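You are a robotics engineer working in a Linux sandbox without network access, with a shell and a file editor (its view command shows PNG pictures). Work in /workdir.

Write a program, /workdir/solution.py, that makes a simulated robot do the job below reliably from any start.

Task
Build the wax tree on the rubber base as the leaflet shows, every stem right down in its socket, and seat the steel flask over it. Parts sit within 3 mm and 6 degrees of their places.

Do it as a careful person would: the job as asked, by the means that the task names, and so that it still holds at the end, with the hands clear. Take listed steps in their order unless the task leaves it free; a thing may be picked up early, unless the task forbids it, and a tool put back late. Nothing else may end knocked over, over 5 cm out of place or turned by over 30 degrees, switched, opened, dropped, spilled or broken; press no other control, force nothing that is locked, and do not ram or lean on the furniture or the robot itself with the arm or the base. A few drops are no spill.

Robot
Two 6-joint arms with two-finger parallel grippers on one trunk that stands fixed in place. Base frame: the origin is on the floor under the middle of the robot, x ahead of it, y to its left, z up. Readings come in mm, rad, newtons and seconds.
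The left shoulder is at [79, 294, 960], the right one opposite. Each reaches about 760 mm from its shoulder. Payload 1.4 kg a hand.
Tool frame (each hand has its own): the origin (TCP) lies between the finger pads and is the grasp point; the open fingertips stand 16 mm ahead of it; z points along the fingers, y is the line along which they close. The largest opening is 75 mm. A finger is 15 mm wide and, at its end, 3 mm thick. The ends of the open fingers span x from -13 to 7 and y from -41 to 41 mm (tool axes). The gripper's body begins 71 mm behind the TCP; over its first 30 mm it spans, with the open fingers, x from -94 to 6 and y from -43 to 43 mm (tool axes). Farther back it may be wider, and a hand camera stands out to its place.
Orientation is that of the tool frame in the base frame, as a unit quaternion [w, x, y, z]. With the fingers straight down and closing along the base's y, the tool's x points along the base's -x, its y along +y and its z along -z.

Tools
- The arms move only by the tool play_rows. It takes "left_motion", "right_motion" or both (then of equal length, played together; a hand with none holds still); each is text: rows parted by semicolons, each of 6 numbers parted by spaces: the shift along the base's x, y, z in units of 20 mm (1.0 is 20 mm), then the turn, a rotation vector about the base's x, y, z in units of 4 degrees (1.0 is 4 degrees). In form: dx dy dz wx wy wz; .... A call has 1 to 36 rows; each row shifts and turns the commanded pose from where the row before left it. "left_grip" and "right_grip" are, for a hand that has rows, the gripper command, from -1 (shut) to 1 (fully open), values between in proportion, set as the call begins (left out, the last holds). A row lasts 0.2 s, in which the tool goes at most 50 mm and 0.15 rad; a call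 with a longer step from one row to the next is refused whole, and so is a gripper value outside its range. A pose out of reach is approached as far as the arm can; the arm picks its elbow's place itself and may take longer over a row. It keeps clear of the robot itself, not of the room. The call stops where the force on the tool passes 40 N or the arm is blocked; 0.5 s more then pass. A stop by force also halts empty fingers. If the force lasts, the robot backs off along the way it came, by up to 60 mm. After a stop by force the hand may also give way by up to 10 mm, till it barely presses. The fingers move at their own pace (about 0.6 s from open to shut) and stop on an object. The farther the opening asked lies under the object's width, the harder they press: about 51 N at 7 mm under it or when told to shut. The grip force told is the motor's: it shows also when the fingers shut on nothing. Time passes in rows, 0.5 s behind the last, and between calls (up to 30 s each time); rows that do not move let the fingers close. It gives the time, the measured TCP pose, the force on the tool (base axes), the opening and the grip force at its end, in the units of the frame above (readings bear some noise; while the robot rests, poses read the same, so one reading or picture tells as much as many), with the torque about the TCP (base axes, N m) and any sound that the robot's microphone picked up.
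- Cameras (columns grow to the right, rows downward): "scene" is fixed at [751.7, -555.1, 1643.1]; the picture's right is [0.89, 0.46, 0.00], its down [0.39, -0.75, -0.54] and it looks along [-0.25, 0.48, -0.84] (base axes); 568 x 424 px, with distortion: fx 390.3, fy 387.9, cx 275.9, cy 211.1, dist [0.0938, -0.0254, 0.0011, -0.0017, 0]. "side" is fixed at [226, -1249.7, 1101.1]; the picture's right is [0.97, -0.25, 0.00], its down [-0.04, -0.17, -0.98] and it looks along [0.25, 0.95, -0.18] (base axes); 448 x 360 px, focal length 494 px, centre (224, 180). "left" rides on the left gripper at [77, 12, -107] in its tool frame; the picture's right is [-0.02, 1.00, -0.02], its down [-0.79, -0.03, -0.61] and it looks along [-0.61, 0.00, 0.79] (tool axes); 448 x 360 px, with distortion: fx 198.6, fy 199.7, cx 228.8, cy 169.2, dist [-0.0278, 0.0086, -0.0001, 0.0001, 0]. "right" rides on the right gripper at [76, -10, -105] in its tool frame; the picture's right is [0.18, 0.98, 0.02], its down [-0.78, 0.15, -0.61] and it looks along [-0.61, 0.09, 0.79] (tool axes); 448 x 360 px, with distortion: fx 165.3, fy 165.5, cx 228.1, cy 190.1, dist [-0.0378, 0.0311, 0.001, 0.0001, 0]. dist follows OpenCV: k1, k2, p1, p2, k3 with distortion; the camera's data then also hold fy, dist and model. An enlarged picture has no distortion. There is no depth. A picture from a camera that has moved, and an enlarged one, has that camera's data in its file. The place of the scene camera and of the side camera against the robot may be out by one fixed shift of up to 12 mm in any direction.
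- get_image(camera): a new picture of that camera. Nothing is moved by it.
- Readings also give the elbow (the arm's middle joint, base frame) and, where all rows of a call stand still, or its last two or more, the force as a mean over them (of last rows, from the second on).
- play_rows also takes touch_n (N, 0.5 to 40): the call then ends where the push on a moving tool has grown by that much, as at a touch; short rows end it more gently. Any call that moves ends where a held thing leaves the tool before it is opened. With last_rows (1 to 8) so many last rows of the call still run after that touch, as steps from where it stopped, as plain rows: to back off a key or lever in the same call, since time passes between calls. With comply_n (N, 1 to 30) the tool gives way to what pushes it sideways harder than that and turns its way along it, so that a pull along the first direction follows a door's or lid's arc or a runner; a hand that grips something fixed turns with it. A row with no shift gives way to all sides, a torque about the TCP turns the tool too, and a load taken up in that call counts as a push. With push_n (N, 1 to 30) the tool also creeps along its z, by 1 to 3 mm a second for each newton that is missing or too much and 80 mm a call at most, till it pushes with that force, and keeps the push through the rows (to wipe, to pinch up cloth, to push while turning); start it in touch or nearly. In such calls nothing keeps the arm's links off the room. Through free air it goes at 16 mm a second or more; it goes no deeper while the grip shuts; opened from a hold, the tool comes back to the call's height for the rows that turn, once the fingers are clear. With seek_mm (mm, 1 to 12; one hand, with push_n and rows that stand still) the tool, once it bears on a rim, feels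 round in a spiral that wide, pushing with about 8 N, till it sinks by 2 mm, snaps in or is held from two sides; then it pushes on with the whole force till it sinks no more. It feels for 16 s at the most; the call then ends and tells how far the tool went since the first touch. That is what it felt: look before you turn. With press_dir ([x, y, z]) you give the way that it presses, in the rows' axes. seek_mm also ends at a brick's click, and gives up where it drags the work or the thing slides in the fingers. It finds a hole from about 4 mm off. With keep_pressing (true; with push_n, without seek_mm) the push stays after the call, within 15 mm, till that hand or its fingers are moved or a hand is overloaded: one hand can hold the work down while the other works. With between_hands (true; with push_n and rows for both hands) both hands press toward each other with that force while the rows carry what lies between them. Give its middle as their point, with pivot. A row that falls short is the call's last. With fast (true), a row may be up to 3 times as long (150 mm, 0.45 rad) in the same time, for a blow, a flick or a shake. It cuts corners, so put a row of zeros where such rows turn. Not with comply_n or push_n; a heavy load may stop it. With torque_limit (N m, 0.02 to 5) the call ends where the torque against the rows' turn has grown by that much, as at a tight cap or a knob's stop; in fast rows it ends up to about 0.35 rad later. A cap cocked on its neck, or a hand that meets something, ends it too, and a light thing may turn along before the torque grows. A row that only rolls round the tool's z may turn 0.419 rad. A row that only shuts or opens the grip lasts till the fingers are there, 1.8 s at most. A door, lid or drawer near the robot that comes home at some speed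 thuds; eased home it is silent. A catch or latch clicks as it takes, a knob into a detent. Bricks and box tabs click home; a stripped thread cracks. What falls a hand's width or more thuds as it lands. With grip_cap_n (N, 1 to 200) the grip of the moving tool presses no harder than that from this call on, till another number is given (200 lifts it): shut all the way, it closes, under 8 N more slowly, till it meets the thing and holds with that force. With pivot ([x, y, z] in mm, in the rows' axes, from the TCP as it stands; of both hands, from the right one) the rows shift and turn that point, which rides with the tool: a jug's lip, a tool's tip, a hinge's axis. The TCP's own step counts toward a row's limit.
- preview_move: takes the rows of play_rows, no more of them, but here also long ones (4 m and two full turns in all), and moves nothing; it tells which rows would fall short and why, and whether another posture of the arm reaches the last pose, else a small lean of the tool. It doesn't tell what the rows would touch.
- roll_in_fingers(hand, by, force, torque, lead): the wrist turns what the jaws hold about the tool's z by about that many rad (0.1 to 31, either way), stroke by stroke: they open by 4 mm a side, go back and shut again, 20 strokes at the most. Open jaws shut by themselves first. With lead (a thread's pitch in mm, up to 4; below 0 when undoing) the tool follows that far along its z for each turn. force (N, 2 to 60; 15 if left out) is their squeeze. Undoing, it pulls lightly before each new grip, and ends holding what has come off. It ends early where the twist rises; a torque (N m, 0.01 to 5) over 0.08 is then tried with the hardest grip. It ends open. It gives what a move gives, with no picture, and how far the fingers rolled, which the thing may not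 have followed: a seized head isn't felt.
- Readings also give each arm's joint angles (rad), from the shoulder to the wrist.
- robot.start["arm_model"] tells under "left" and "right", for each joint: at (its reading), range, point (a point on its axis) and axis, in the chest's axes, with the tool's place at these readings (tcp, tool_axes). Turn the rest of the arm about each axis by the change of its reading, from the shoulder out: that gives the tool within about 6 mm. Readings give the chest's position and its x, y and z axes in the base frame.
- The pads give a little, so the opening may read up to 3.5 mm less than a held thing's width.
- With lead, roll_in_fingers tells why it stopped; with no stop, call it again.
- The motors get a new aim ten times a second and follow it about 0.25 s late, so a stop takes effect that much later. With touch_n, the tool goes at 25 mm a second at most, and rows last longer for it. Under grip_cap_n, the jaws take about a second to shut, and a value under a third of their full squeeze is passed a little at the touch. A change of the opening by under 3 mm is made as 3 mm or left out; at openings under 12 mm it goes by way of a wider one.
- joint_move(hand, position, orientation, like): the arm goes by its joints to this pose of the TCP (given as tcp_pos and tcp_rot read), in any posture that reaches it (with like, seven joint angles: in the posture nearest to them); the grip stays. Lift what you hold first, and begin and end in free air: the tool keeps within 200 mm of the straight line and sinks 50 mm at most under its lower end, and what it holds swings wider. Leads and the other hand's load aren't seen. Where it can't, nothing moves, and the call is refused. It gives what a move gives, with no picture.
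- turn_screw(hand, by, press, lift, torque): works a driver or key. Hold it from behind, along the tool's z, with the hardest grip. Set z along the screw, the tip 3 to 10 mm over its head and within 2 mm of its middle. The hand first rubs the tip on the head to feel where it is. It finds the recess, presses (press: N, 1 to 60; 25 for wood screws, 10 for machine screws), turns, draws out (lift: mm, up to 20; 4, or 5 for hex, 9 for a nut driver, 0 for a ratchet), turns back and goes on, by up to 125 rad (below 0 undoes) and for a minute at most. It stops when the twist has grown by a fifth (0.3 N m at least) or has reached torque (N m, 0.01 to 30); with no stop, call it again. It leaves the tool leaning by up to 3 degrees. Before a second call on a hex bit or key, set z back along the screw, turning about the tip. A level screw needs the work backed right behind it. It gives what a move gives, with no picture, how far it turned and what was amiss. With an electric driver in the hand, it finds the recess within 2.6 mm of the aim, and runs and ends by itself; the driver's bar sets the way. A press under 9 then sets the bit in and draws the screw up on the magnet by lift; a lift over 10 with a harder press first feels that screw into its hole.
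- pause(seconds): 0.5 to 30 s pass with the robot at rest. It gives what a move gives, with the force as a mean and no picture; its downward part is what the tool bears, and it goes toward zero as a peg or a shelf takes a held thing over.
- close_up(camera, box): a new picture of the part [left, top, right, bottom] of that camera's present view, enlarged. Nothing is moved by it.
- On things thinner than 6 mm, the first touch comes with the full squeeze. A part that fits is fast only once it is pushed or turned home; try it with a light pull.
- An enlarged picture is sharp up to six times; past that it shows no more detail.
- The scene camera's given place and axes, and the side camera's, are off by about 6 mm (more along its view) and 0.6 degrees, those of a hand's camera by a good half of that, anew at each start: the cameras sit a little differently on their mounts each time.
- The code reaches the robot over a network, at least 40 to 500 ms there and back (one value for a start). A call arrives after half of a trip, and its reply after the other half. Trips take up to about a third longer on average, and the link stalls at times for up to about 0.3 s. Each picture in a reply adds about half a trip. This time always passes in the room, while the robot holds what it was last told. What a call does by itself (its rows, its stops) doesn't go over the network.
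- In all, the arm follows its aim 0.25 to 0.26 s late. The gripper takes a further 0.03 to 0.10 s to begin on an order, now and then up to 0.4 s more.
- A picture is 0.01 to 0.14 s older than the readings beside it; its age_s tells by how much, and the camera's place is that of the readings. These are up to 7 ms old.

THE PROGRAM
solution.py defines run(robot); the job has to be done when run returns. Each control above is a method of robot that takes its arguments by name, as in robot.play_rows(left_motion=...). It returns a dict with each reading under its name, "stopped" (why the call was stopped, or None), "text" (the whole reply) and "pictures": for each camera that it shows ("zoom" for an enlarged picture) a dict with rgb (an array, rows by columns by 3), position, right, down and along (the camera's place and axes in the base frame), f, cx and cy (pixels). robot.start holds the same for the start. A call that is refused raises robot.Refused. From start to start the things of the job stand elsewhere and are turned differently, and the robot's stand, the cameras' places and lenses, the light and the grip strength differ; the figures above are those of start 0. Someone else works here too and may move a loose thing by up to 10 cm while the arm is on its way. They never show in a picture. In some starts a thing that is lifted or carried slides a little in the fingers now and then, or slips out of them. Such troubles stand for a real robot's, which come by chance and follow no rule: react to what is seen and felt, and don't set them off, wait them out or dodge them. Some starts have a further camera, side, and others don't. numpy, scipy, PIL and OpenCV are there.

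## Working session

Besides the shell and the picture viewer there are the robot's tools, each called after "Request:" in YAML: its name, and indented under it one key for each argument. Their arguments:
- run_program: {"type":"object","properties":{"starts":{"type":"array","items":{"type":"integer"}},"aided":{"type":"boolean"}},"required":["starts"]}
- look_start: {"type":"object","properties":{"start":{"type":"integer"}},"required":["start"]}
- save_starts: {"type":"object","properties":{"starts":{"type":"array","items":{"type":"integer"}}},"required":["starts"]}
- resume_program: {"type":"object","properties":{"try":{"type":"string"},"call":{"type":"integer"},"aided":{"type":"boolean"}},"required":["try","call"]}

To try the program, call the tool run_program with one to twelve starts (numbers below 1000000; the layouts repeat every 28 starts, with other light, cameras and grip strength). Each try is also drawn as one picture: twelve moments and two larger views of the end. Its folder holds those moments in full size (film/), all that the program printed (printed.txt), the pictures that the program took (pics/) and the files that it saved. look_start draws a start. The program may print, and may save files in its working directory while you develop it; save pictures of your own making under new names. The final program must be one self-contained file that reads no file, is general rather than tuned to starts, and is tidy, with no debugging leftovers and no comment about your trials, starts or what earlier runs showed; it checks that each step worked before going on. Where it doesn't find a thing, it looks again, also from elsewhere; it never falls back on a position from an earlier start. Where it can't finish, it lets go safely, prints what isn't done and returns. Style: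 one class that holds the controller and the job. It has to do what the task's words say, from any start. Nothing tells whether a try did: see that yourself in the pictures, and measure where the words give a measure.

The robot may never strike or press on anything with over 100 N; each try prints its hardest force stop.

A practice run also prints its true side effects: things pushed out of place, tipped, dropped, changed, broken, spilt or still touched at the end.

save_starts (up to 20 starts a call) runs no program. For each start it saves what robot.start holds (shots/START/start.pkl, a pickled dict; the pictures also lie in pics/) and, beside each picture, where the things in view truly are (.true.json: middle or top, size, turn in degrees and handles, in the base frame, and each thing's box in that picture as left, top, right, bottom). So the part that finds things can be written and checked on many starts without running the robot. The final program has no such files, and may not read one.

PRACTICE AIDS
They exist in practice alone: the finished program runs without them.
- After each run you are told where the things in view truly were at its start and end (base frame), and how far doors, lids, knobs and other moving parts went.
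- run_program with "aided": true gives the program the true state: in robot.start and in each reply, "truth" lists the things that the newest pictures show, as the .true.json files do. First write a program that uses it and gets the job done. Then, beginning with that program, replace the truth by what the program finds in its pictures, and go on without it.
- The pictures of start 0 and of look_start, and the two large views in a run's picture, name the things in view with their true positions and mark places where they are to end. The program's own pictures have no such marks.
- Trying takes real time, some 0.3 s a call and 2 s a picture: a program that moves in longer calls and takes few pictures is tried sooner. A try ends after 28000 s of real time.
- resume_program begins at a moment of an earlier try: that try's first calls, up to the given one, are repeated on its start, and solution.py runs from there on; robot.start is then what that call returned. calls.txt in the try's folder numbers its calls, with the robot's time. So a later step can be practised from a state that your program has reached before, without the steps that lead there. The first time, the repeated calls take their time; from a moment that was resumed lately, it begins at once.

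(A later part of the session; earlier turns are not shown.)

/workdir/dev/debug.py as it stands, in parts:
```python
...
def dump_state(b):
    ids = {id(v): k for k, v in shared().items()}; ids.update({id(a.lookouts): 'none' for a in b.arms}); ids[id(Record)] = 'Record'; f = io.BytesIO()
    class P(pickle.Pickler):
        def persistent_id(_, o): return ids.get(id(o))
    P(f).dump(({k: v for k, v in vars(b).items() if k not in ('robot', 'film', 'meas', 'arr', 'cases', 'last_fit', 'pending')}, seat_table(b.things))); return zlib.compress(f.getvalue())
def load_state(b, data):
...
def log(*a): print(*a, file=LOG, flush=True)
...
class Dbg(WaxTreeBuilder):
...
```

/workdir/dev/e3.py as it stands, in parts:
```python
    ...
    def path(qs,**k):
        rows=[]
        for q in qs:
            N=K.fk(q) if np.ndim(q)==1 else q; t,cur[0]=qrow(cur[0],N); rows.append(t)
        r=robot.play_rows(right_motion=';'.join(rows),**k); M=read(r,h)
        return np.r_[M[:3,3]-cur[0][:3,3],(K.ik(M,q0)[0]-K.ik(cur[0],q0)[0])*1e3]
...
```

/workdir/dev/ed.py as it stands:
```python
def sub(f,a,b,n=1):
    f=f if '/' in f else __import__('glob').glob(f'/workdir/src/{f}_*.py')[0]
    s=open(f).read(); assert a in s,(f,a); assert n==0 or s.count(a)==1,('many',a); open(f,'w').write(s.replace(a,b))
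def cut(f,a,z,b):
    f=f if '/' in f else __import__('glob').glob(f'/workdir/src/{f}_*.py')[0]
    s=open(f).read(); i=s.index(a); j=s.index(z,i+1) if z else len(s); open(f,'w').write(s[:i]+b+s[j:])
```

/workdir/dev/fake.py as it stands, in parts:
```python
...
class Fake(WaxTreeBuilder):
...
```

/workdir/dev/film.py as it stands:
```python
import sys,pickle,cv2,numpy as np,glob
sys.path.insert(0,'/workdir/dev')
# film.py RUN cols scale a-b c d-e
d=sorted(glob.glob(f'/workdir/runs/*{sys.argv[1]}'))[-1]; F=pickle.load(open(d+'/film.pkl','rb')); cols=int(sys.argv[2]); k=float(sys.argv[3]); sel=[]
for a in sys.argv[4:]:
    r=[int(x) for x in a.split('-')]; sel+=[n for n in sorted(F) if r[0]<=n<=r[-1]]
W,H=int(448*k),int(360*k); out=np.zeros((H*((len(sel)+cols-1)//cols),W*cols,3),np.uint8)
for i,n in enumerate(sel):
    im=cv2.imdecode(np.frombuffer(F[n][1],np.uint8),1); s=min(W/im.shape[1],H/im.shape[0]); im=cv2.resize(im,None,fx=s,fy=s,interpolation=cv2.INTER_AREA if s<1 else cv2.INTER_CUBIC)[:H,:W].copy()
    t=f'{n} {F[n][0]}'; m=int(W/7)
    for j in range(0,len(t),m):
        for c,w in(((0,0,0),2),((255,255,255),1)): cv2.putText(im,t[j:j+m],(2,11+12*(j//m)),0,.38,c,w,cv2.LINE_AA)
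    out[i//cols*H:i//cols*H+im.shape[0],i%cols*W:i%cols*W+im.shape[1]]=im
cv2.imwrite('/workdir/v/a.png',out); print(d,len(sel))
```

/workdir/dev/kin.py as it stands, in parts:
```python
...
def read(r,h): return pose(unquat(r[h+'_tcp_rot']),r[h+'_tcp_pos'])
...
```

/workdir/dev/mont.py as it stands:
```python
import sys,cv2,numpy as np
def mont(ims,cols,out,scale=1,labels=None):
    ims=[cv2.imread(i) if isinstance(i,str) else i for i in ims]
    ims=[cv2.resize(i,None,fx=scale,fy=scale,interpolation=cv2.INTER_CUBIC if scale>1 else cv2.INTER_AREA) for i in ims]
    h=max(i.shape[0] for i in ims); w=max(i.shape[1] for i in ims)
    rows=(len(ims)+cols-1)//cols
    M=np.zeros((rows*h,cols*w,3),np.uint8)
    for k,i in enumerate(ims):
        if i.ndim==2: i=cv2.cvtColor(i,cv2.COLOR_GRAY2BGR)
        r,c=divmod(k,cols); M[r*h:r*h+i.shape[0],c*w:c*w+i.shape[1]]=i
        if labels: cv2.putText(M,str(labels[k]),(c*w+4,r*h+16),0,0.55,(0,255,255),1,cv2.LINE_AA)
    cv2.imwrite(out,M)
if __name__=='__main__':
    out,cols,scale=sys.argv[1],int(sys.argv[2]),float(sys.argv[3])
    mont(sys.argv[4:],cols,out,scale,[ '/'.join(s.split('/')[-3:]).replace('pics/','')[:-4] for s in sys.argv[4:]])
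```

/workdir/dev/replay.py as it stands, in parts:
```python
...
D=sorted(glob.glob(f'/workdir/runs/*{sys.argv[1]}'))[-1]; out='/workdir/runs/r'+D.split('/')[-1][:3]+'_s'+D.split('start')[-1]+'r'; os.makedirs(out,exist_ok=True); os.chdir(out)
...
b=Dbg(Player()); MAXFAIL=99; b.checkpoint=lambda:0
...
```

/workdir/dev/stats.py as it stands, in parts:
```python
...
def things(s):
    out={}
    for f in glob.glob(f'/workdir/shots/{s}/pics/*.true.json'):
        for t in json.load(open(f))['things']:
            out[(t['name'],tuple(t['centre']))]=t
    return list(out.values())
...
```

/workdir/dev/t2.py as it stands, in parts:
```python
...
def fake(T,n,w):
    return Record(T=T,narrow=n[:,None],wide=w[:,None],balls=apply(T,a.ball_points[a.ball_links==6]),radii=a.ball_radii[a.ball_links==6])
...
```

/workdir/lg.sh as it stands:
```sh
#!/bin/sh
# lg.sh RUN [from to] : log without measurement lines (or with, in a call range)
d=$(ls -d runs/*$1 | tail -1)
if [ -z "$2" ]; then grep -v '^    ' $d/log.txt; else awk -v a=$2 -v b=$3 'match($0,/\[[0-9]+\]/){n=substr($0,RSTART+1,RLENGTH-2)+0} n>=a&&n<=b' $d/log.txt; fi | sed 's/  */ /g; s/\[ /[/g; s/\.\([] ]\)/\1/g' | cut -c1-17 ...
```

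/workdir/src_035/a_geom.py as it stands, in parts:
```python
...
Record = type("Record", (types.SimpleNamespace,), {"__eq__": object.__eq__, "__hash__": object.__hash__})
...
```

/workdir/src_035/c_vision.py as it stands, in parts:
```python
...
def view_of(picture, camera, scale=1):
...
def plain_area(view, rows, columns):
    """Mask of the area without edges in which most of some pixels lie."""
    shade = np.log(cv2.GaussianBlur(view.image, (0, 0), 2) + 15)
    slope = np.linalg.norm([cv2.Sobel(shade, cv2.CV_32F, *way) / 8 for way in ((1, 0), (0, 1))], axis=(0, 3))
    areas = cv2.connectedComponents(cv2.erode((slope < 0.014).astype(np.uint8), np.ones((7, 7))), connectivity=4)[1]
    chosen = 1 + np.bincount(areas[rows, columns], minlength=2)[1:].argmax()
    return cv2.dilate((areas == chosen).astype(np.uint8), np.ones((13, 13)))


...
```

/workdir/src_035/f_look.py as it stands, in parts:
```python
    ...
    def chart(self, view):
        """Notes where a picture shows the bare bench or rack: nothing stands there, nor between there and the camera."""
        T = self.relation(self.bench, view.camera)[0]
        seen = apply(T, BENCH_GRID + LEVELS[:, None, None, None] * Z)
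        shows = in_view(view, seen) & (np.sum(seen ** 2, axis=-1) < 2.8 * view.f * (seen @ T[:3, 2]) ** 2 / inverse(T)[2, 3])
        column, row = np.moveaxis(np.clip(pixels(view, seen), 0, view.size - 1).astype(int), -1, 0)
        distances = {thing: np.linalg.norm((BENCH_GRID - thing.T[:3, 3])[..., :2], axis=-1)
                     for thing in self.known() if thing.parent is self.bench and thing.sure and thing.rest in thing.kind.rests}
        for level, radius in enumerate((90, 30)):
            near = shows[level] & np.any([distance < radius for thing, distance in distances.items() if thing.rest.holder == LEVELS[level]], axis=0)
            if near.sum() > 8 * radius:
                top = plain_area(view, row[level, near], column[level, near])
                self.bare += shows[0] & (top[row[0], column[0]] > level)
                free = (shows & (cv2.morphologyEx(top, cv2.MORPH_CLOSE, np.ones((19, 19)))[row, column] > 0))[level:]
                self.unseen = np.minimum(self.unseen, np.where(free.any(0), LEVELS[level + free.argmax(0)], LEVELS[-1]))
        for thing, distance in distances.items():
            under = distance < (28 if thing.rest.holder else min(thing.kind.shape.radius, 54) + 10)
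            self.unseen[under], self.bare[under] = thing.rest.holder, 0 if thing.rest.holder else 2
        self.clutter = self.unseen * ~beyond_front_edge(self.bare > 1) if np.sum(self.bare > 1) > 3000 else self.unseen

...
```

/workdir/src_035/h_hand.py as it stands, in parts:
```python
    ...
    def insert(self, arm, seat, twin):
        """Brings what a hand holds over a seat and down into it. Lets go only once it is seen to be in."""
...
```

View /workdir/v/a.png

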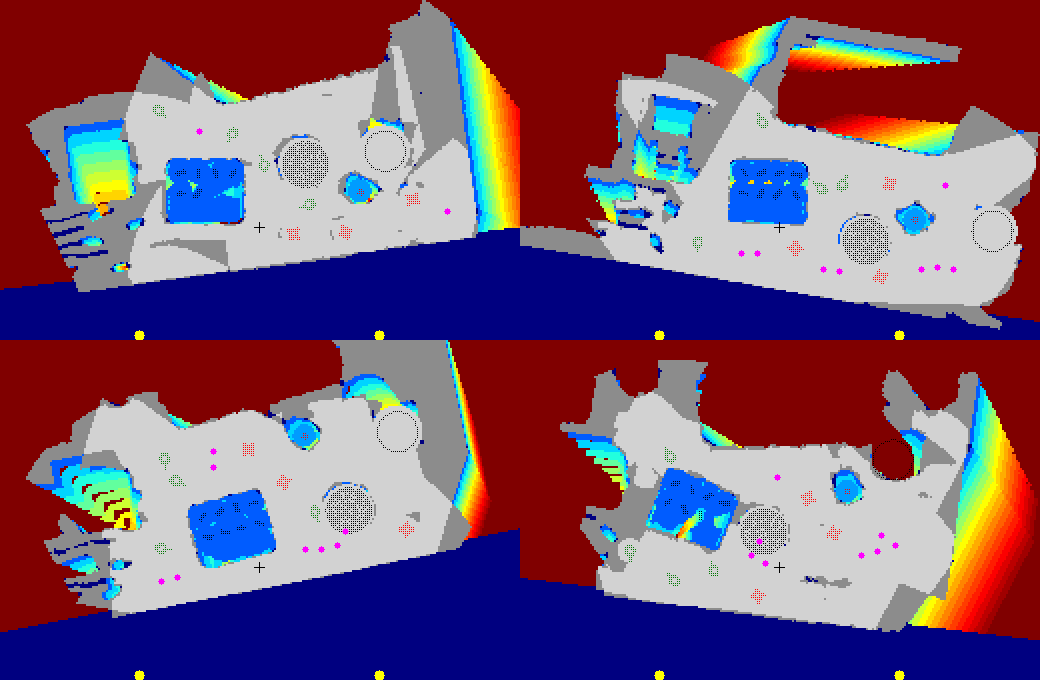

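```bash
cd /workdir && export OMP_NUM_THREADS=1; ./lg.sh 035_start74 | grep -A9 DRAW | cut -c1-130; ./lg.sh 035_start47 | grep -A7 DRAW | grep "DRAW\|drawn\|dock.* 0 \[" | cut -c1-130 | head -24; python3 dev/film.py 035_start74 4 0.62 535-553
```

```text
DRAW signet ring [689 23 743] left 0.0 [0.9 0.4 -0.1 8.9 -11 8.4] pitch 36 [-65 37 0]
 turn 3.71 0 3.71 1.48
 dock [533] 0 [-3.5 0.6 -35.8] [0 -1 -0] F [-2 1 1]
 dock [536] 9 [-0.8 0.1 0.3] [0 -0 -0] F [-6 2 1]
 dock [539] 0 [-0.1 0.2 0.9] [-0 -1 -0] F [-1 1 1]
 drawn [0.8 0 -5.4] [3 -2 -1]
SEARCH signet ring
 bearings left 2 2
 ck [546]
costs [1000] [1000]
DRAW signet ring [758 65 750] left 0.0 [-0 0.6 0.8 3.7 -13.6 9.1] pitch 29 [-37 65 0]
 dock [466] 0 [0.5 7.2 -40.3] [0 -0 -0] F [-3 1 1]
 dock [472] 0 [1.3 1.2 2 ] [-1 0 0] F [-3 1 2]
 drawn [-0.7 -1.9 -8.6] [3 -1 -0]
DRAW signet ring [743 76 750] left 0.0 [-0.2 0.5 0.8 3.7 -13.7 9.2] pitch 29 [-37 65 0]
 dock [493] 0 [-1.2 6.8 -35.6] [-1 -0 -1] F [-0 -1 1]
 dock [499] 0 [-0.1 -1.4 -1 ] [-10 -2 -0] F [-4 2 2]
 drawn [-1.9 -1.4 -6.6] [3 -1 -2]
DRAW signet ring [720 91 750] left 0.0 [0.2 0.7 0.7 9.8 -12.7 9.8] pitch 30 [-37 65 0]
 dock [520] 0 [0.3 2.3 -38.2] [0 1 -1] F [-3 -0 0]
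 dock [529] 0 [-2.7 -3 2.5] [1 -2 1] F [-5 0 1]
 drawn [0.8 -3 -0.9] [3 -1 -0]
DRAW signet ring [675 75 750] left 0.0 [-0.8 0.1 0.5 9 11.3 8.6] pitch 31 [-65 -38 0]
 dock [630] 0 [-2.8 3.6 -34.4] [-0 1 0] F [-2 1 1]
 dock [639] 0 [0.2 0.5 1.5] [4 -0 -1] F [-2 1 0]
 drawn [2.2 2 -4.3] [2 -1 -2]
DRAW signet ring [702 230 749] left 0.0 [-0 0.9 0.5 14.6 -7 10.9] pitch 41 [-37 65 0]
 dock [731] 0 [-6.7 -1 -36.6] [-0 -1 -1] F [-4 -0 1]
DRAW signet ring [703 230 749] left 0.0 [-0 0.9 0.5 14.6 -7 10.9] pitch 41 [-37 65 0]
 dock [755] 0 [-1.5 1.9 -36.3] [-0 -0 -0] F [-0 0 1]
 dock [761] 0 [2.1 -0.3 -2.8] [-5 -14 -3] F [-0 0 1]
DRAW signet ring [704 231 751] left 0.0 [0.2 0.7 0.7 9.8 -12.7 9.8] pitch 41 [-53 -53 0]
 dock [769] 0 [-5.6 7 -31.3] [8 9 7] F [-0 -0 1]
 dock [775] 0 [-5.7 -3.6 2.8] [-1 4 -2] F [-3 1 1]
/workdir/runs/035_start74 11
```

View /workdir/v/a.png

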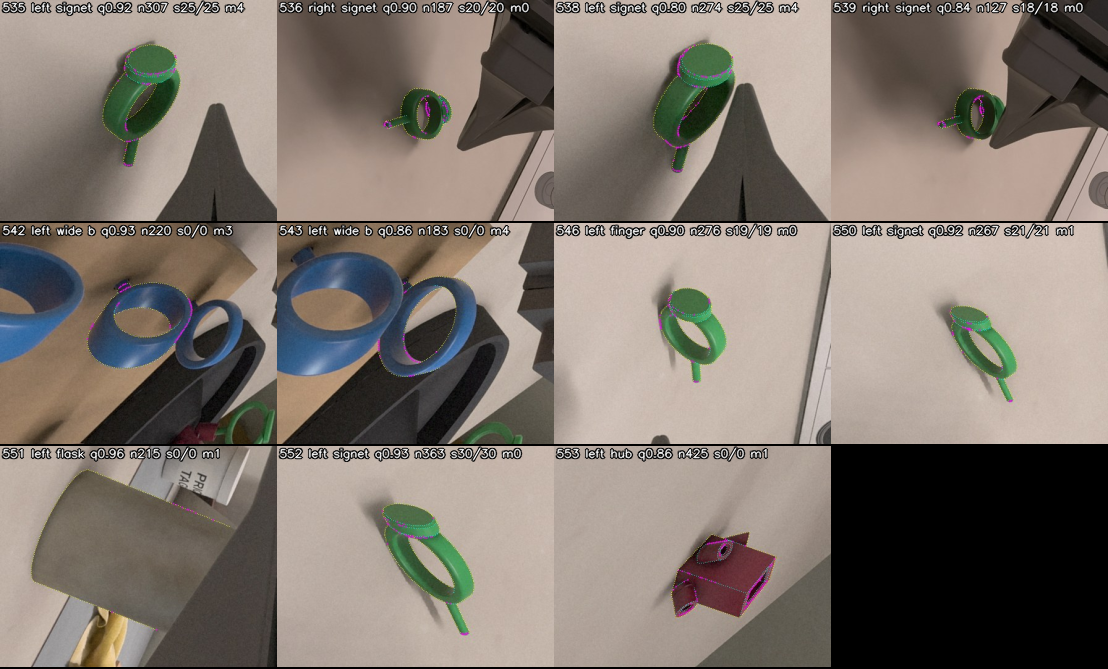

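```bash
cd /workdir && export OMP_NUM_THREADS=1; cat dev/lib.py | head -30; cat dev/stats.py | head -20; cat > /tmp/s.py <<'E'
import sys; sys.path.insert(0,'/workdir/dev')
import glob,json,os,numpy as np
R=[]
for s in sorted(int(x) for x in os.listdir('/workdir/shots') if x.isdigit()):
    T={}
    for f in glob.glob(f'/workdir/shots/{s}/pics/*.true.json'):
        j=json.load(open(f)); j=j['things'] if isinstance(j,dict) and 'things' in j else j
        for t in j: T[t['name'],tuple(np.round(t.get('middle',t.get('top'))))]=t
    if s==0: print([k for k in T]); print(list(T.values())[3])
    d=lambda n:sorted(int(min(np.hypot(p[0]-60,p[1]-y) for y in(300,-300))) for k,p in T if n in k)
    R.append((s,d('signet')[-2:],max(d('band')+d('solit'),default=0)))
print([(s,a) for s,a,b in R if a and a[-1]>620],len(R)); print(sorted(b for s,a,b in R))
E
python3 /tmp/s.py
```

```text
import sys,pickle,time,os; sys.path.insert(0,'/workdir/dev')
from mont import mont
for f in('a_geom','b_kinds','c_vision','d_arm'): exec(compile(open(f'/workdir/src/{f}.py').read(),f,'exec'))
np.set_printoptions(precision=2,suppress=True,linewidth=200)
def mkview(p):
    return Record(image=cv2.GaussianBlur(p['rgb'].astype(np.float32),(0,0),.7),rgb=p['rgb'],f=p['f'],centre=np.array([p['cx'],p['cy']])-.5,size=np.array(p['rgb'].shape[1::-1]),tints={},fields={},T=camera_pose(p))
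def draw(view,fits,k=2,crop=True):
    im=cv2.resize((255*(view.rgb[...,::-1]/255)**.75).astype(np.uint8),None,fx=k,fy=k,interpolation=cv2.INTER_CUBIC); U=[]
    for f in fits:
        if f is None: continue
        uv=pixels(view,apply(f.T,f.edge.local)); U.append(uv)
        for p,g,o in zip(uv,f.good,f.edge.outline): cv2.circle(im,tuple(np.round((p+.5)*k-.5).astype(int).tolist()),1,((0,255,255) if o else (255,255,0)) if g else (255,0,255),-1)
    if crop and U:
        U=np.vstack(U)*k; c=(U.min(0)+U.max(0))/2; r=(U.max(0)-U.min(0)).max()/2+12
        im=cv2.resize(cv2.getRectSubPix(im,(int(2*r),)*2,tuple(map(float,c))),(300,300),interpolation=cv2.INTER_AREA)
    return im
import json,glob,pickle,numpy as np
def things(s):
    out={}
    for f in glob.glob(f'/workdir/shots/{s}/pics/*.true.json'):
        for t in json.load(open(f))['things']:
            out[(t['name'],tuple(t['centre']))]=t
    return list(out.values())
if __name__=='__main__':
  for s in list(range(30)):
    T=things(s); d=pickle.load(open(f'shots/{s}/start.pkl','rb'))
    def dd(c): return int(np.hypot(c[0]-60,c[1]-300)),int(np.hypot(c[0]-60,c[1]+300))
    o=f'{s:2d} '
    for n in ['rubber','square','wax sprue hub','signet','steel']:
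        L=[t for t in T if t['name'].startswith(n)]
        if n in('rubber','square','steel'): o+=n[:3]+' '+' '.join(f"{[int(x) for x in t['centre']]}{dd(t['centre'])}" for t in L)+' '
        else: o+=n[:3]+str(sorted(min(dd(t['centre'])) for t in L))+' '
    L=[min(dd(t['centre'])) for t in T if t['name'][:4] in('wide','soli')]
    o+=f'rack {len(L)} {min(L)}-{max(L)} '+('side' if 'side' in d['pictures'] else '')
    print(o.replace(', ',','))
  print(set((t['name'],tuple(t['size'])) for s in range(40) for t in things(s)))AttributeError: 'NoneType' object has no attribute 'rint'

The above exception was the direct cause of the following exception:

Traceback (most recent call last):
  File "/tmp/s.py", line 8, in <module>
    for t in j: T[t['name'],tuple(np.round(t.get('middle',t.get('top'))))]=t
                                  ~~~~~~~~^^^^^^^^^^^^^^^^^^^^^^^^^^^^^^
TypeError: loop of ufunc does not support argument 0 of type NoneType which has no callable rint method
```

```bash
cd /workdir && export OMP_NUM_THREADS=1; cat > /tmp/s.py <<'E'
import sys; sys.path.insert(0,'/workdir/dev')
import os,numpy as np
from stats import things
R=[]
for s in sorted(int(x) for x in os.listdir('/workdir/shots') if x.isdigit()):
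    T=things(s)
    if s==0: print([t for t in T if 'signet' in t['name']][0],[t for t in T if 'band' in t['name']][0])
    d=lambda n:sorted(int(min(np.hypot(t['centre'][0]-60,t['centre'][1]-y) for y in(300,-300))) for t in T if n in t['name'])
    R.append((s,d('signet')[-2:],max(d('band')+d('solit'),default=0)))
print([(s,a) for s,a,b in R if a and a[-1]>620],len(R)); print(sorted(b for s,a,b in R))
E
python3 /tmp/s.py; cat dev/far.py
```

```text
{'name': 'signet ring pattern', 'centre': [416.0, 314.0, 745.0], 'size': [23.0, 11.0, 38.0], 'yaw': 129.0, 'tilt': 84, 'foot_top_z': [737.0, 752.0], 'box': [274, 118, 291, 137]} {'name': 'wide band pattern', 'centre': [464.0, 218.0, 766.0], 'size': [22.0, 8.0, 35.0], 'yaw': -68.0, 'tilt': 0, 'foot_top_z': [748.0, 783.0], 'box': [224, 156, 236, 167]}
[(2, [536, 657]), (10, [579, 633]), (12, [726, 756]), (17, [666, 674]), (18, [638, 680]), (24, [574, 636]), (25, [581, 640]), (30, [536, 657]), (31, [631, 688]), (32, [416, 646]), (37, [648, 663]), (38, [579, 633]), (40, [612, 621]), (46, [638, 680]), (47, [648, 727]), (53, [471, 650]), (58, [536, 657]), (68, [612, 621]), (73, [666, 674]), (74, [638, 680]), (81, [471, 650]), (96, [612, 621]), (102, [638, 680]), (109, [471, 650]), (124, [612, 621]), (152, [627, 766])] 80
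[322, 327, 327, 327, 382, 382, 382, 394, 411, 430, 434, 435, 435, 435, 439, 443, 443, 443, 444, 444, 462, 462, 462, 462, 463, 463, 479, 479, 481, 483, 485, 487, 487, 487, 495, 495, 497, 497, 498, 501, 508, 508, 508, 508, 514, 514, 514, 515, 524, 524, 531, 531, 531, 531, 532, 532, 534, 534, 535, 535, 535, 536, 540, 540, 545, 546, 546, 546, 550, 550, 550, 550, 562, 562, 562, 566, 566, 586, 591, 610]
exec(open('/workdir/dev/fake.py').read())
b=restore('033_start22',200); b.clutter=b.clutter*0; a=b.arms[1]
for t in (b.things[1],b.things[3],b.things[2],b.things[7],b.things[8],b.things[0]):
  for o in b.things: o.found=o is t
  out=[]
  for D in range(660,810,10):
    n=0; cs=[]
    for yaw in (0,20,40,60,80):
        T=b.bench.T@shift(np.r_[a.foot[:2]+D*np.array([np.cos(.1),np.sin(.1)]),0])@turn(yaw*DEG*Z)@t.kind.rests[t.kind in (SPRUE,BAND,SOLITAIRE)].T
        c=b.taking_costs(a,t,T); cs.append(c.min())
    out.append(f'{D}:{np.isfinite(cs).sum()}')
    if not np.isfinite(cs).any(): break
  print(t.kind.name,len(t.kind.grips.T),*out)
```

```bash
cd /workdir && export OMP_NUM_THREADS=1; cat dev/replay.py; cat dev/ed.py; cat dev/p2.py; cat rs.sh; ls dev
```

```text
# replay.py RUN [ck,ck|all] [v]: runs the present src from checkpoints on the taped replies, till the calls differ
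import sys,os,glob,pickle,cv2,re,numpy as np
sys.path.insert(0,'/workdir/dev'); from crop import picmap
D=sorted(glob.glob(f'/workdir/runs/*{sys.argv[1]}'))[-1]; out='/workdir/runs/r'+D.split('/')[-1][:3]+'_s'+D.split('start')[-1]+'r'; os.makedirs(out,exist_ok=True); os.chdir(out)
exec(compile(''.join(open(f).read() for f in sorted(glob.glob('/workdir/src/[a-y]_*.py'))+['/workdir/dev/debug.py']),'src','exec'))
ST,TAPE=pickle.load(open(D+'/tape.pkl','rb')); PICS=picmap(D); N=sorted(int(f[:-4]) for f in os.listdir(D+'/ck'))
class Off(Exception): pass
class Player:
    start=ST; Refused=KeyError; n=0
    def __getattr__(s,name):
        def call(**k):
            if s.n>=len(TAPE): raise Off
            nm,kk,r=TAPE[s.n]
            if nm!=name or k.get('camera')!=kk.get('camera') or set(k)!=set(kk): raise Off
            s.n+=1
            if isinstance(r,str): raise Off
            if name=='close_up': r={'pictures':{'zoom':r['pictures']['zoom']|{'rgb':cv2.imread(PICS[s.n])[...,::-1].copy()}}}
            return r
        return call
b=Dbg(Player()); MAXFAIL=99; b.checkpoint=lambda:0
if len(sys.argv)>3: exec(open(sys.argv[3]).read())
for n in (N if sys.argv[2]=='all' else [max(k for k in N if k<=int(x)) for x in sys.argv[2].split(',')]):
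    load_state(b,open(f'{D}/ck/{n}.pkl','rb').read()); b.robot.n=n; log(f'  ck [{n}]')
    try:
        if b.troubled: b.recover()
        b.next_step()
    except Off: log('TROUBLE off tape',b.robot.n)
    except RuntimeError as e: log(f'TROUBLE [{b.robot.n}]',e)
pickle.dump(b.film,open('film.pkl','wb')); print(out)
def sub(f,a,b,n=1):
    f=f if '/' in f else __import__('glob').glob(f'/workdir/src/{f}_*.py')[0]
    s=open(f).read(); assert a in s,(f,a); assert n==0 or s.count(a)==1,('many',a); open(f,'w').write(s.replace(a,b))
def cut(f,a,z,b):
    f=f if '/' in f else __import__('glob').glob(f'/workdir/src/{f}_*.py')[0]
    s=open(f).read(); i=s.index(a); j=s.index(z,i+1) if z else len(s); open(f,'w').write(s[:i]+b+s[j:])
exec(open('/workdir/dev/fake.py').read())
import collections
L=[]
def log(*a):
    L.append(a)
    if VERB: print(*a,flush=True)
VERB=len(sys.argv)>2
for n in sys.argv[1].split(','):
    L.clear(); b=restore(n,10**6 if n[0]=='f' else None) if '_' in n else thaw(sorted(glob.glob(f'runs/*_start{n}/state.pkl'))[-1][:-10],Fake); t=time.time()
    try: b.build(); r='ok'
    except Exception as e: r=repr(e) if isinstance(e,KeyError) else traceback.format_exc()
    c=collections.Counter(a[0].split()[0] for a in L if a[0].isupper())
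    print(n,r,dict(c),'calls',b.robot.n,'rows',getattr(b,'rows',0),'t',round(time.time()-t),*[a for a in L if a[0]=='site'][0][1:],{str(a[1]) for a in L if a[0].startswith('TROUBLE')},flush=True)
    d=f'runs/f_{n.split("start")[-1]}'; os.makedirs(d+'/ck',exist_ok=True); open(d+'/ck/1.pkl','wb').write(dump_state(b)); pickle.dump((b.robot.start,),open(d+'/tape.pkl','wb'))
#!/bin/sh
# rs.sh RUN CALL [python statements] : solution.py that resumes from a checkpoint
d=$(ls -d runs/*$1 | tail -1)
python3 - "$d" "$2" "${3:-b.build()}" > dev/xr.py <<'PY'
import sys,base64
print(f"def main(b):\n    load_state(b,base64.b64decode(STATE)); b.robot.n={sys.argv[2]}\n    {sys.argv[3]}")
print('STATE=',base64.b64encode(open(f'{sys.argv[1]}/ck/{sys.argv[2]}.pkl','rb').read()))
import pickle,zlib,numpy as np
st=pickle.load(open(sys.argv[1]+'/tape.pkl','rb'))[0]
for p in st['pictures'].values(): p['rgb']=np.zeros_like(p['rgb'])
print('START=pickle.loads(zlib.decompress(base64.b64decode(',base64.b64encode(zlib.compress(pickle.dumps(st))),')))')
PY
./mk.sh xr
a1.py
a2.py
crop.py
debug.py
e1.py
e2.py
e3.py
e4.py
e5.py
e6.py
ed.py
fake.py
far.py
fdraw.py
ffit.py
film.py
fin.py
flasks.py
flfit.py
g1.py
g2.py
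g3.py
g4.py
gfit.py
kerr.py
kin.py
lib.py
m1.py
m2.py
m3.py
maps.py
meet.py
mont.py
ov.py
p1.py
p2.py
p3.py
replay.py
rfit.py
shapes_p.py
stall.py
stats.py
t1.py
t2.py
t3.py
tape.py
why.py
why2.py
why3.py
why4.py
x1.py
x2.py
x3.py
x4.py
x5.py
x6.py
x7.py
xs.py
```

```bash
cd /workdir && export OMP_NUM_THREADS=1; cat > /tmp/h.py <<'E'
import atexit
VIEWS=[]
_c=Dbg.chart
def chart(s,view):
    VIEWS.append((dump_state(s),view.rgb,view.f,view.centre,view.camera.name)); _c(s,view)
Dbg.chart=chart
atexit.register(lambda: pickle.dump((ST,VIEWS),open('/workdir/data/views_'+D.split('start')[-1]+'.pkl','wb')))
E
(python3 dev/replay.py 035_start55 0 /tmp/h.py & python3 dev/replay.py 035_start53 0 /tmp/h.py; wait); cat > /tmp/c.py <<'E'
exec(open('/workdir/dev/fake.py').read())
_p=plain_area; M=[]
def plain_area(v,r,c): m=_p(v,r,c); M.append(m); return m
ims=[]
for s in sys.argv[1:]:
    ST,V=pickle.load(open(f'/workdir/data/views_{s}.pkl','rb')); b=Fake(Record(start=ST,n=0,Refused=KeyError))
    for st,rgb,f,c,name in V:
        load_state(b,st); cam=[k for k in b.fixed_cameras+[a.camera for a in b.arms] if k.name==name][0]; M.clear()
        b.chart(Record(image=cv2.GaussianBlur(rgb.astype(np.float32),(0,0),.7),f=f,centre=c,size=np.array(rgb.shape[1::-1]),camera=cam))
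        im=rgb[...,::-1].copy()
        if M: cv2.drawContours(im,cv2.findContours(M[0],cv2.RETR_LIST,1)[0],-1,(255,0,255),2)
        ims.append(cv2.resize(im,(336,270),interpolation=cv2.INTER_AREA))
ims+=[ims[0]*0]*(-len(ims)%4)
cv2.imwrite('/workdir/v/a.png',np.vstack([np.hstack(ims[i:i+4]) for i in range(0,len(ims),4)]))
E
python3 /tmp/c.py 55
```

```text
Traceback (most recent call last):
  File "/workdir/dev/replay.py", line 26, in <module>
    b.next_step()
    ~~~~~~~~~~~^^
  File "src", line 2119, in next_step
  File "src", line 1940, in survey
  File "src", line 1317, in scan
  File "<string>", line 5, in chart
  File "src", line 2188, in dump_state
_pickle.PicklingError: Can't pickle <function <lambda> at 0x7f0fa4cda340>: attribute lookup <lambda> on __main__ failed
Traceback (most recent call last):
  File "/workdir/dev/replay.py", line 26, in <module>
    b.next_step()
    ~~~~~~~~~~~^^
  File "src", line 2119, in next_step
  File "src", line 1940, in survey
  File "src", line 1317, in scan
  File "<string>", line 5, in chart
  File "src", line 2188, in dump_state
_pickle.PicklingError: Can't pickle <function <lambda> at 0x7fc044013380>: attribute lookup <lambda> on __main__ failed
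Traceback (most recent call last):
  File "/tmp/c.py", line 13, in <module>
    ims+=[ims[0]*0]*(-len(ims)%4)
          ~~~^^^
IndexError: list index out of range
```

View /workdir/v/a.png

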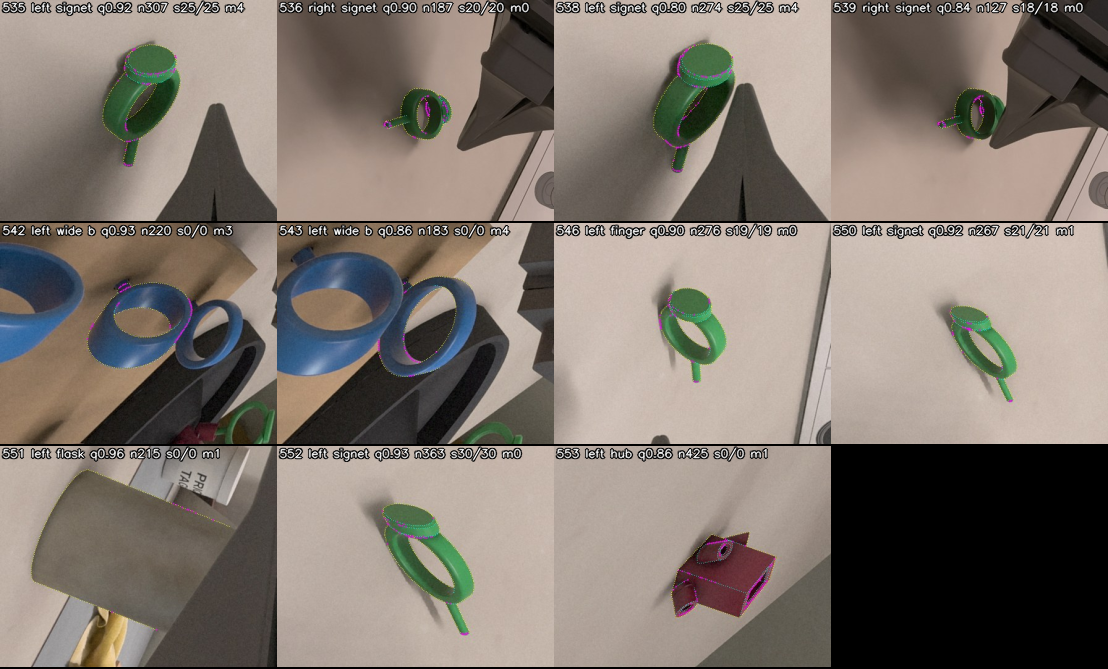

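```bash
cd /workdir && export OMP_NUM_THREADS=1; sed -i 's/; b.checkpoint=lambda:0//' dev/replay.py; (python3 dev/replay.py 035_start55 0 /tmp/h.py & python3 dev/replay.py 035_start53 0 /tmp/h.py; wait); python3 /tmp/c.py 55 && echo ok
```

```text
/workdir/runs/r035_s55r
/workdir/runs/r035_s53r
ok
```

View /workdir/v/a.png

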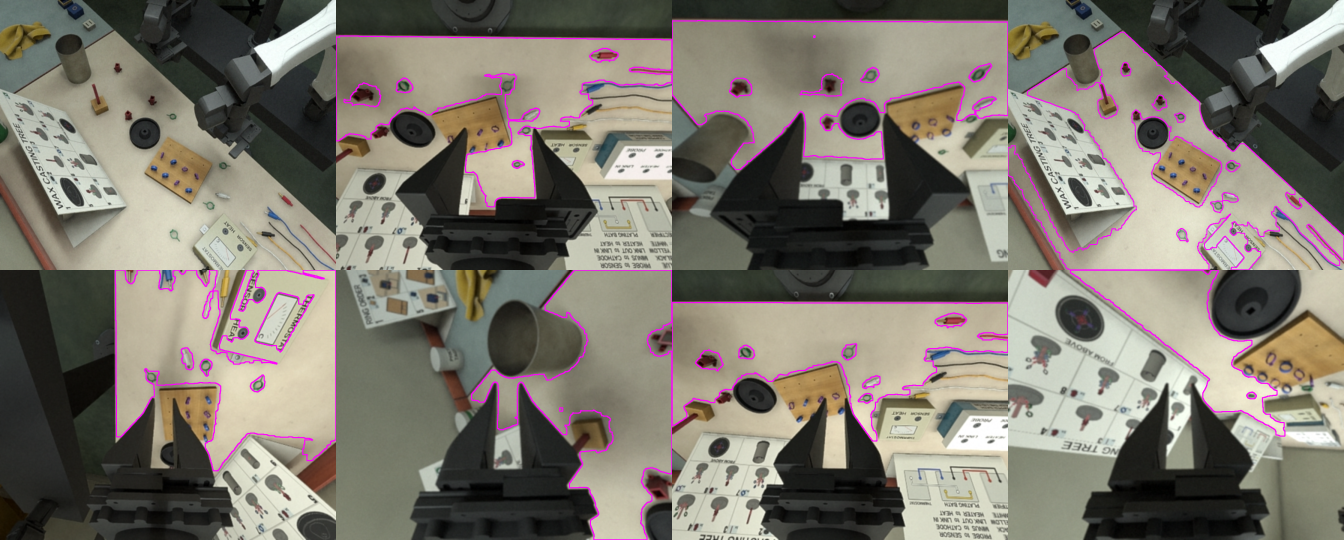

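```bash
cd /workdir && export OMP_NUM_THREADS=1; python3 - <<'E'
exec(open('/workdir/dev/ed.py').read())
sub('c',"""    shade = np.log(cv2.GaussianBlur(view.image, (0, 0), 2) + 15)
    slope = np.linalg.norm([cv2.Sobel(shade, cv2.CV_32F, *way) / 8 for way in ((1, 0), (0, 1))], axis=(0, 3))
""","""    shade = np.log(cv2.GaussianBlur(view.image, (0, 0), 2) + 15)
    hue = cv2.GaussianBlur(7 * (shade - shade.mean(2, keepdims=True)), (0, 0), 2)
    slope = np.linalg.norm([[cv2.Sobel(layer, cv2.CV_32F, *way) / 8 for layer in (shade, hue)] for way in ((1, 0), (0, 1))], axis=(0, 4)).max(0)
""")
E
cat > /tmp/c2.py <<'E'
exec(open('/workdir/dev/lib.py').read())
for s in (55,53):
    ST,V=pickle.load(open(f'/workdir/data/views_{s}.pkl','rb'))
    for st,rgb,f,c,name in V[3:5]:
        shade=np.log(cv2.GaussianBlur(cv2.GaussianBlur(rgb.astype(np.float32),(0,0),.7),(0,0),2)+15)
        out=[]
        for L in (shade,cv2.GaussianBlur(shade[...,1]-shade[...,0],(0,0),2)[...,None]*7):
            g=np.linalg.norm([np.atleast_3d(cv2.Sobel(L,cv2.CV_32F,*w))/8 for w in((1,0),(0,1))],axis=(0,3)); out.append(cv2.resize(cv2.applyColorMap(np.clip(g/.028*255,0,255).astype(np.uint8),cv2.COLORMAP_JET),(336,270),interpolation=cv2.INTER_AREA))
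        globals().setdefault('I',[]).append(np.vstack(out))
cv2.imwrite('v/a.png',np.hstack(I))
E
python3 /tmp/c2.py
```

```text
(no output)
```

View /workdir/v/a.png

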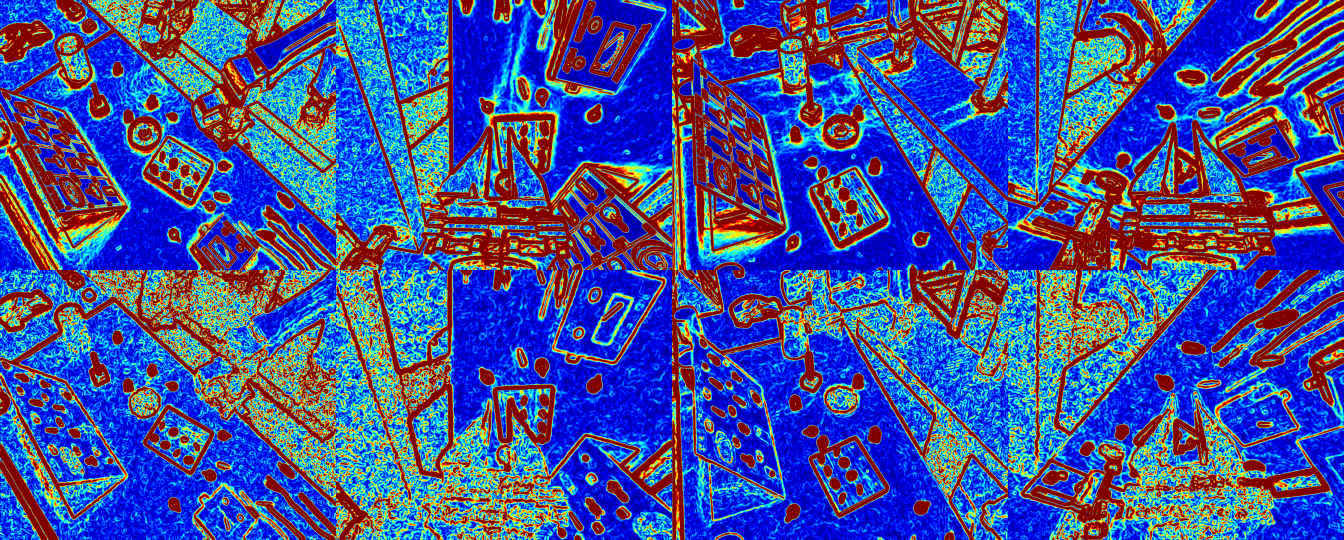

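```bash
cd /workdir && export OMP_NUM_THREADS=1; python3 - <<'E'
exec(open('/workdir/dev/ed.py').read())
cut('c','def plain_area','    areas = cv2','''def plain_area(view, rows, columns, hue_weight):
    """Mask of the area without edges in which most of some pixels lie."""
    smooth = cv2.GaussianBlur(view.image, (0, 0), 2)
    shade = np.dstack([np.log(smooth + 15), cv2.GaussianBlur(np.log(smooth + 80) @ np.float32([-hue_weight, hue_weight, 0]), (0, 0), 2.5)])
    slopes = np.hypot(cv2.Sobel(shade, cv2.CV_32F, 1, 0), cv2.Sobel(shade, cv2.CV_32F, 0, 1)) / 8
    slope = np.maximum(np.linalg.norm(slopes[..., :3], axis=2), slopes[..., 3])
''')
sub('f','column[level, near])','column[level, near], 0 if level else 10)')
E
sed -i 's/def plain_area(v,r,c): m=_p(v,r,c)/def plain_area(*a): m=_p(*a)/' /tmp/c.py; python3 /tmp/c.py 55; cat > /tmp/c3.py <<'E'
exec(open('/workdir/dev/lib.py').read())
import json
R=[]
for s in sorted(int(x) for x in os.listdir('/workdir/shots') if x.isdigit()):
    st=pickle.load(open(f'shots/{s}/start.pkl','rb'))
    for c in ('scene','left','right'):
        v=view_of(st['pictures'][c],None,2); B=[t['box'] for t in json.load(open(f'shots/{s}/pics/000_{c}.true.json'))['things'] if 'signet' in t['name'] or 'hub' in t['name']]
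        if len(B)<3: continue
        P=np.array([(b[0]+b[2]+dx,b[1]+b[3]+dy) for b in B for dx in range(-50,51,10) for dy in range(-50,51,10)]); P=np.clip(P,0,v.size-1)
        a,b=[plain_area(v,P[:,1],P[:,0],w)[P[:,1],P[:,0]].mean() for w in (0,10)]; R.append((round(b/max(a,.01),2),s,c))
print(sorted(R)[:14],np.median([r[0] for r in R]))
E
python3 /tmp/c3.py | sed 's/np.float64//g'
```

```text
Traceback (most recent call last):
  File "/tmp/c3.py", line 7, in <module>
    v=view_of(st['pictures'][c],None,2); B=[t['box'] for t in json.load(open(f'shots/{s}/pics/000_{c}.true.json'))['things'] if 'signet' in t['name'] or 'hub' in t['name']]
                                            ~^^^^^^^
KeyError: 'box'
```

View /workdir/v/a.png

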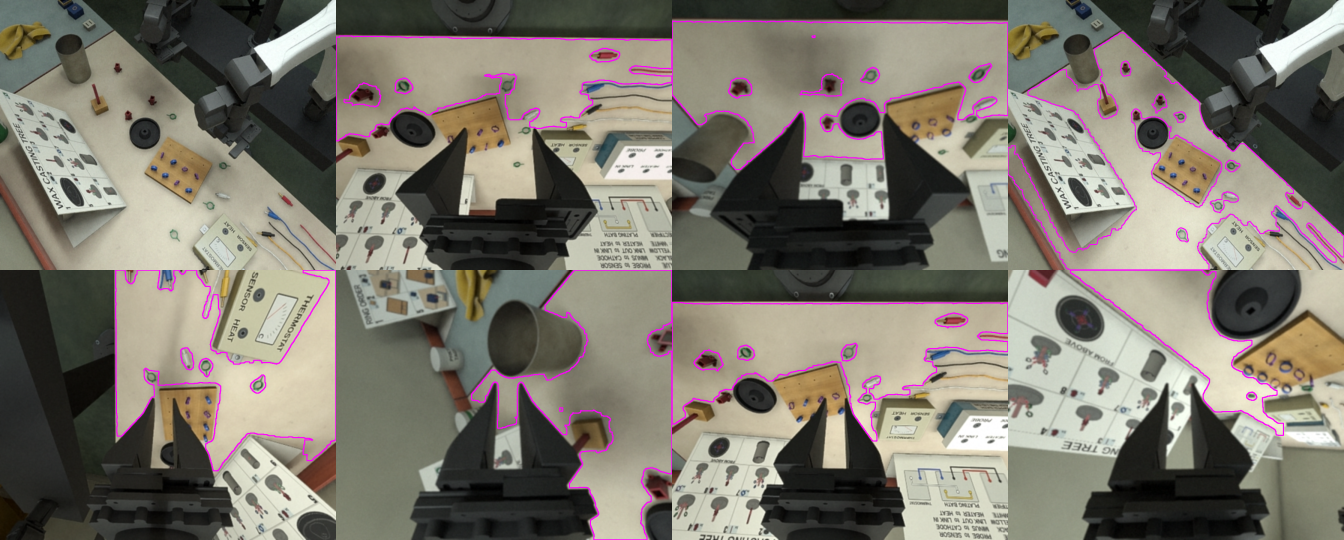

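```bash
cd /workdir && export OMP_NUM_THREADS=1; sed -i "s/if 'signet' in t\['name'\] or 'hub' in t\['name'\]\]/if 'box' in t and ('signet' in t['name'] or 'hub' in t['name'])]/" /tmp/c3.py; python3 /tmp/c3.py | sed 's/np.float64//g'
```

```text
[((0.32), 54, 'left'), ((0.38), 45, 'scene'), ((0.43), 12, 'left'), ((0.49), 13, 'scene'), ((0.53), 800007, 'left'), ((0.54), 17, 'left'), ((0.54), 51, 'right'), ((0.54), 73, 'scene'), ((0.63), 73, 'left'), ((0.64), 3, 'right'), ((0.69), 19, 'left'), ((0.7), 27, 'left'), ((0.75), 52, 'left'), ((0.76), 40, 'right')] 0.95
```

```bash
cd /workdir && export OMP_NUM_THREADS=1; python3 - <<'E'
exec(open('/workdir/dev/ed.py').read())
sub('c','''    slope = np.maximum(np.linalg.norm(slopes[..., :3], axis=2), slopes[..., 3])
''','''    ridges = slopes[..., 3] * (slopes[..., 3] > 0.7 * cv2.dilate(slopes[..., 3], np.ones((7, 7))))
    slope = np.maximum(np.linalg.norm(slopes[..., :3], axis=2), ridges)
''')
sub('f','0 if level else 10)','0 if level else 9)')
E
sed -i 's/(0,10)/(0,9)/' /tmp/c3.py; python3 /tmp/c3.py | sed 's/np.float64//g'; cat >> /tmp/c.py <<'E'
cv2.imwrite('/workdir/v/a.png',np.hstack([ims[3],ims[4],ims[11],ims[12]]))
E
python3 /tmp/c.py 55 53
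```

```text
[((0.4), 45, 'scene'), ((0.58), 73, 'scene'), ((0.73), 3, 'right'), ((0.79), 500004, 'scene'), ((0.82), 50, 'right'), ((0.85), 54, 'left'), ((0.87), 30002, 'left'), ((0.92), 19, 'left'), ((0.93), 32, 'left'), ((0.96), 45, 'right'), ((0.96), 2001, 'left'), ((0.96), 800007, 'left'), ((0.98), 39, 'left'), ((0.98), 123456, 'scene')] 1.0
```

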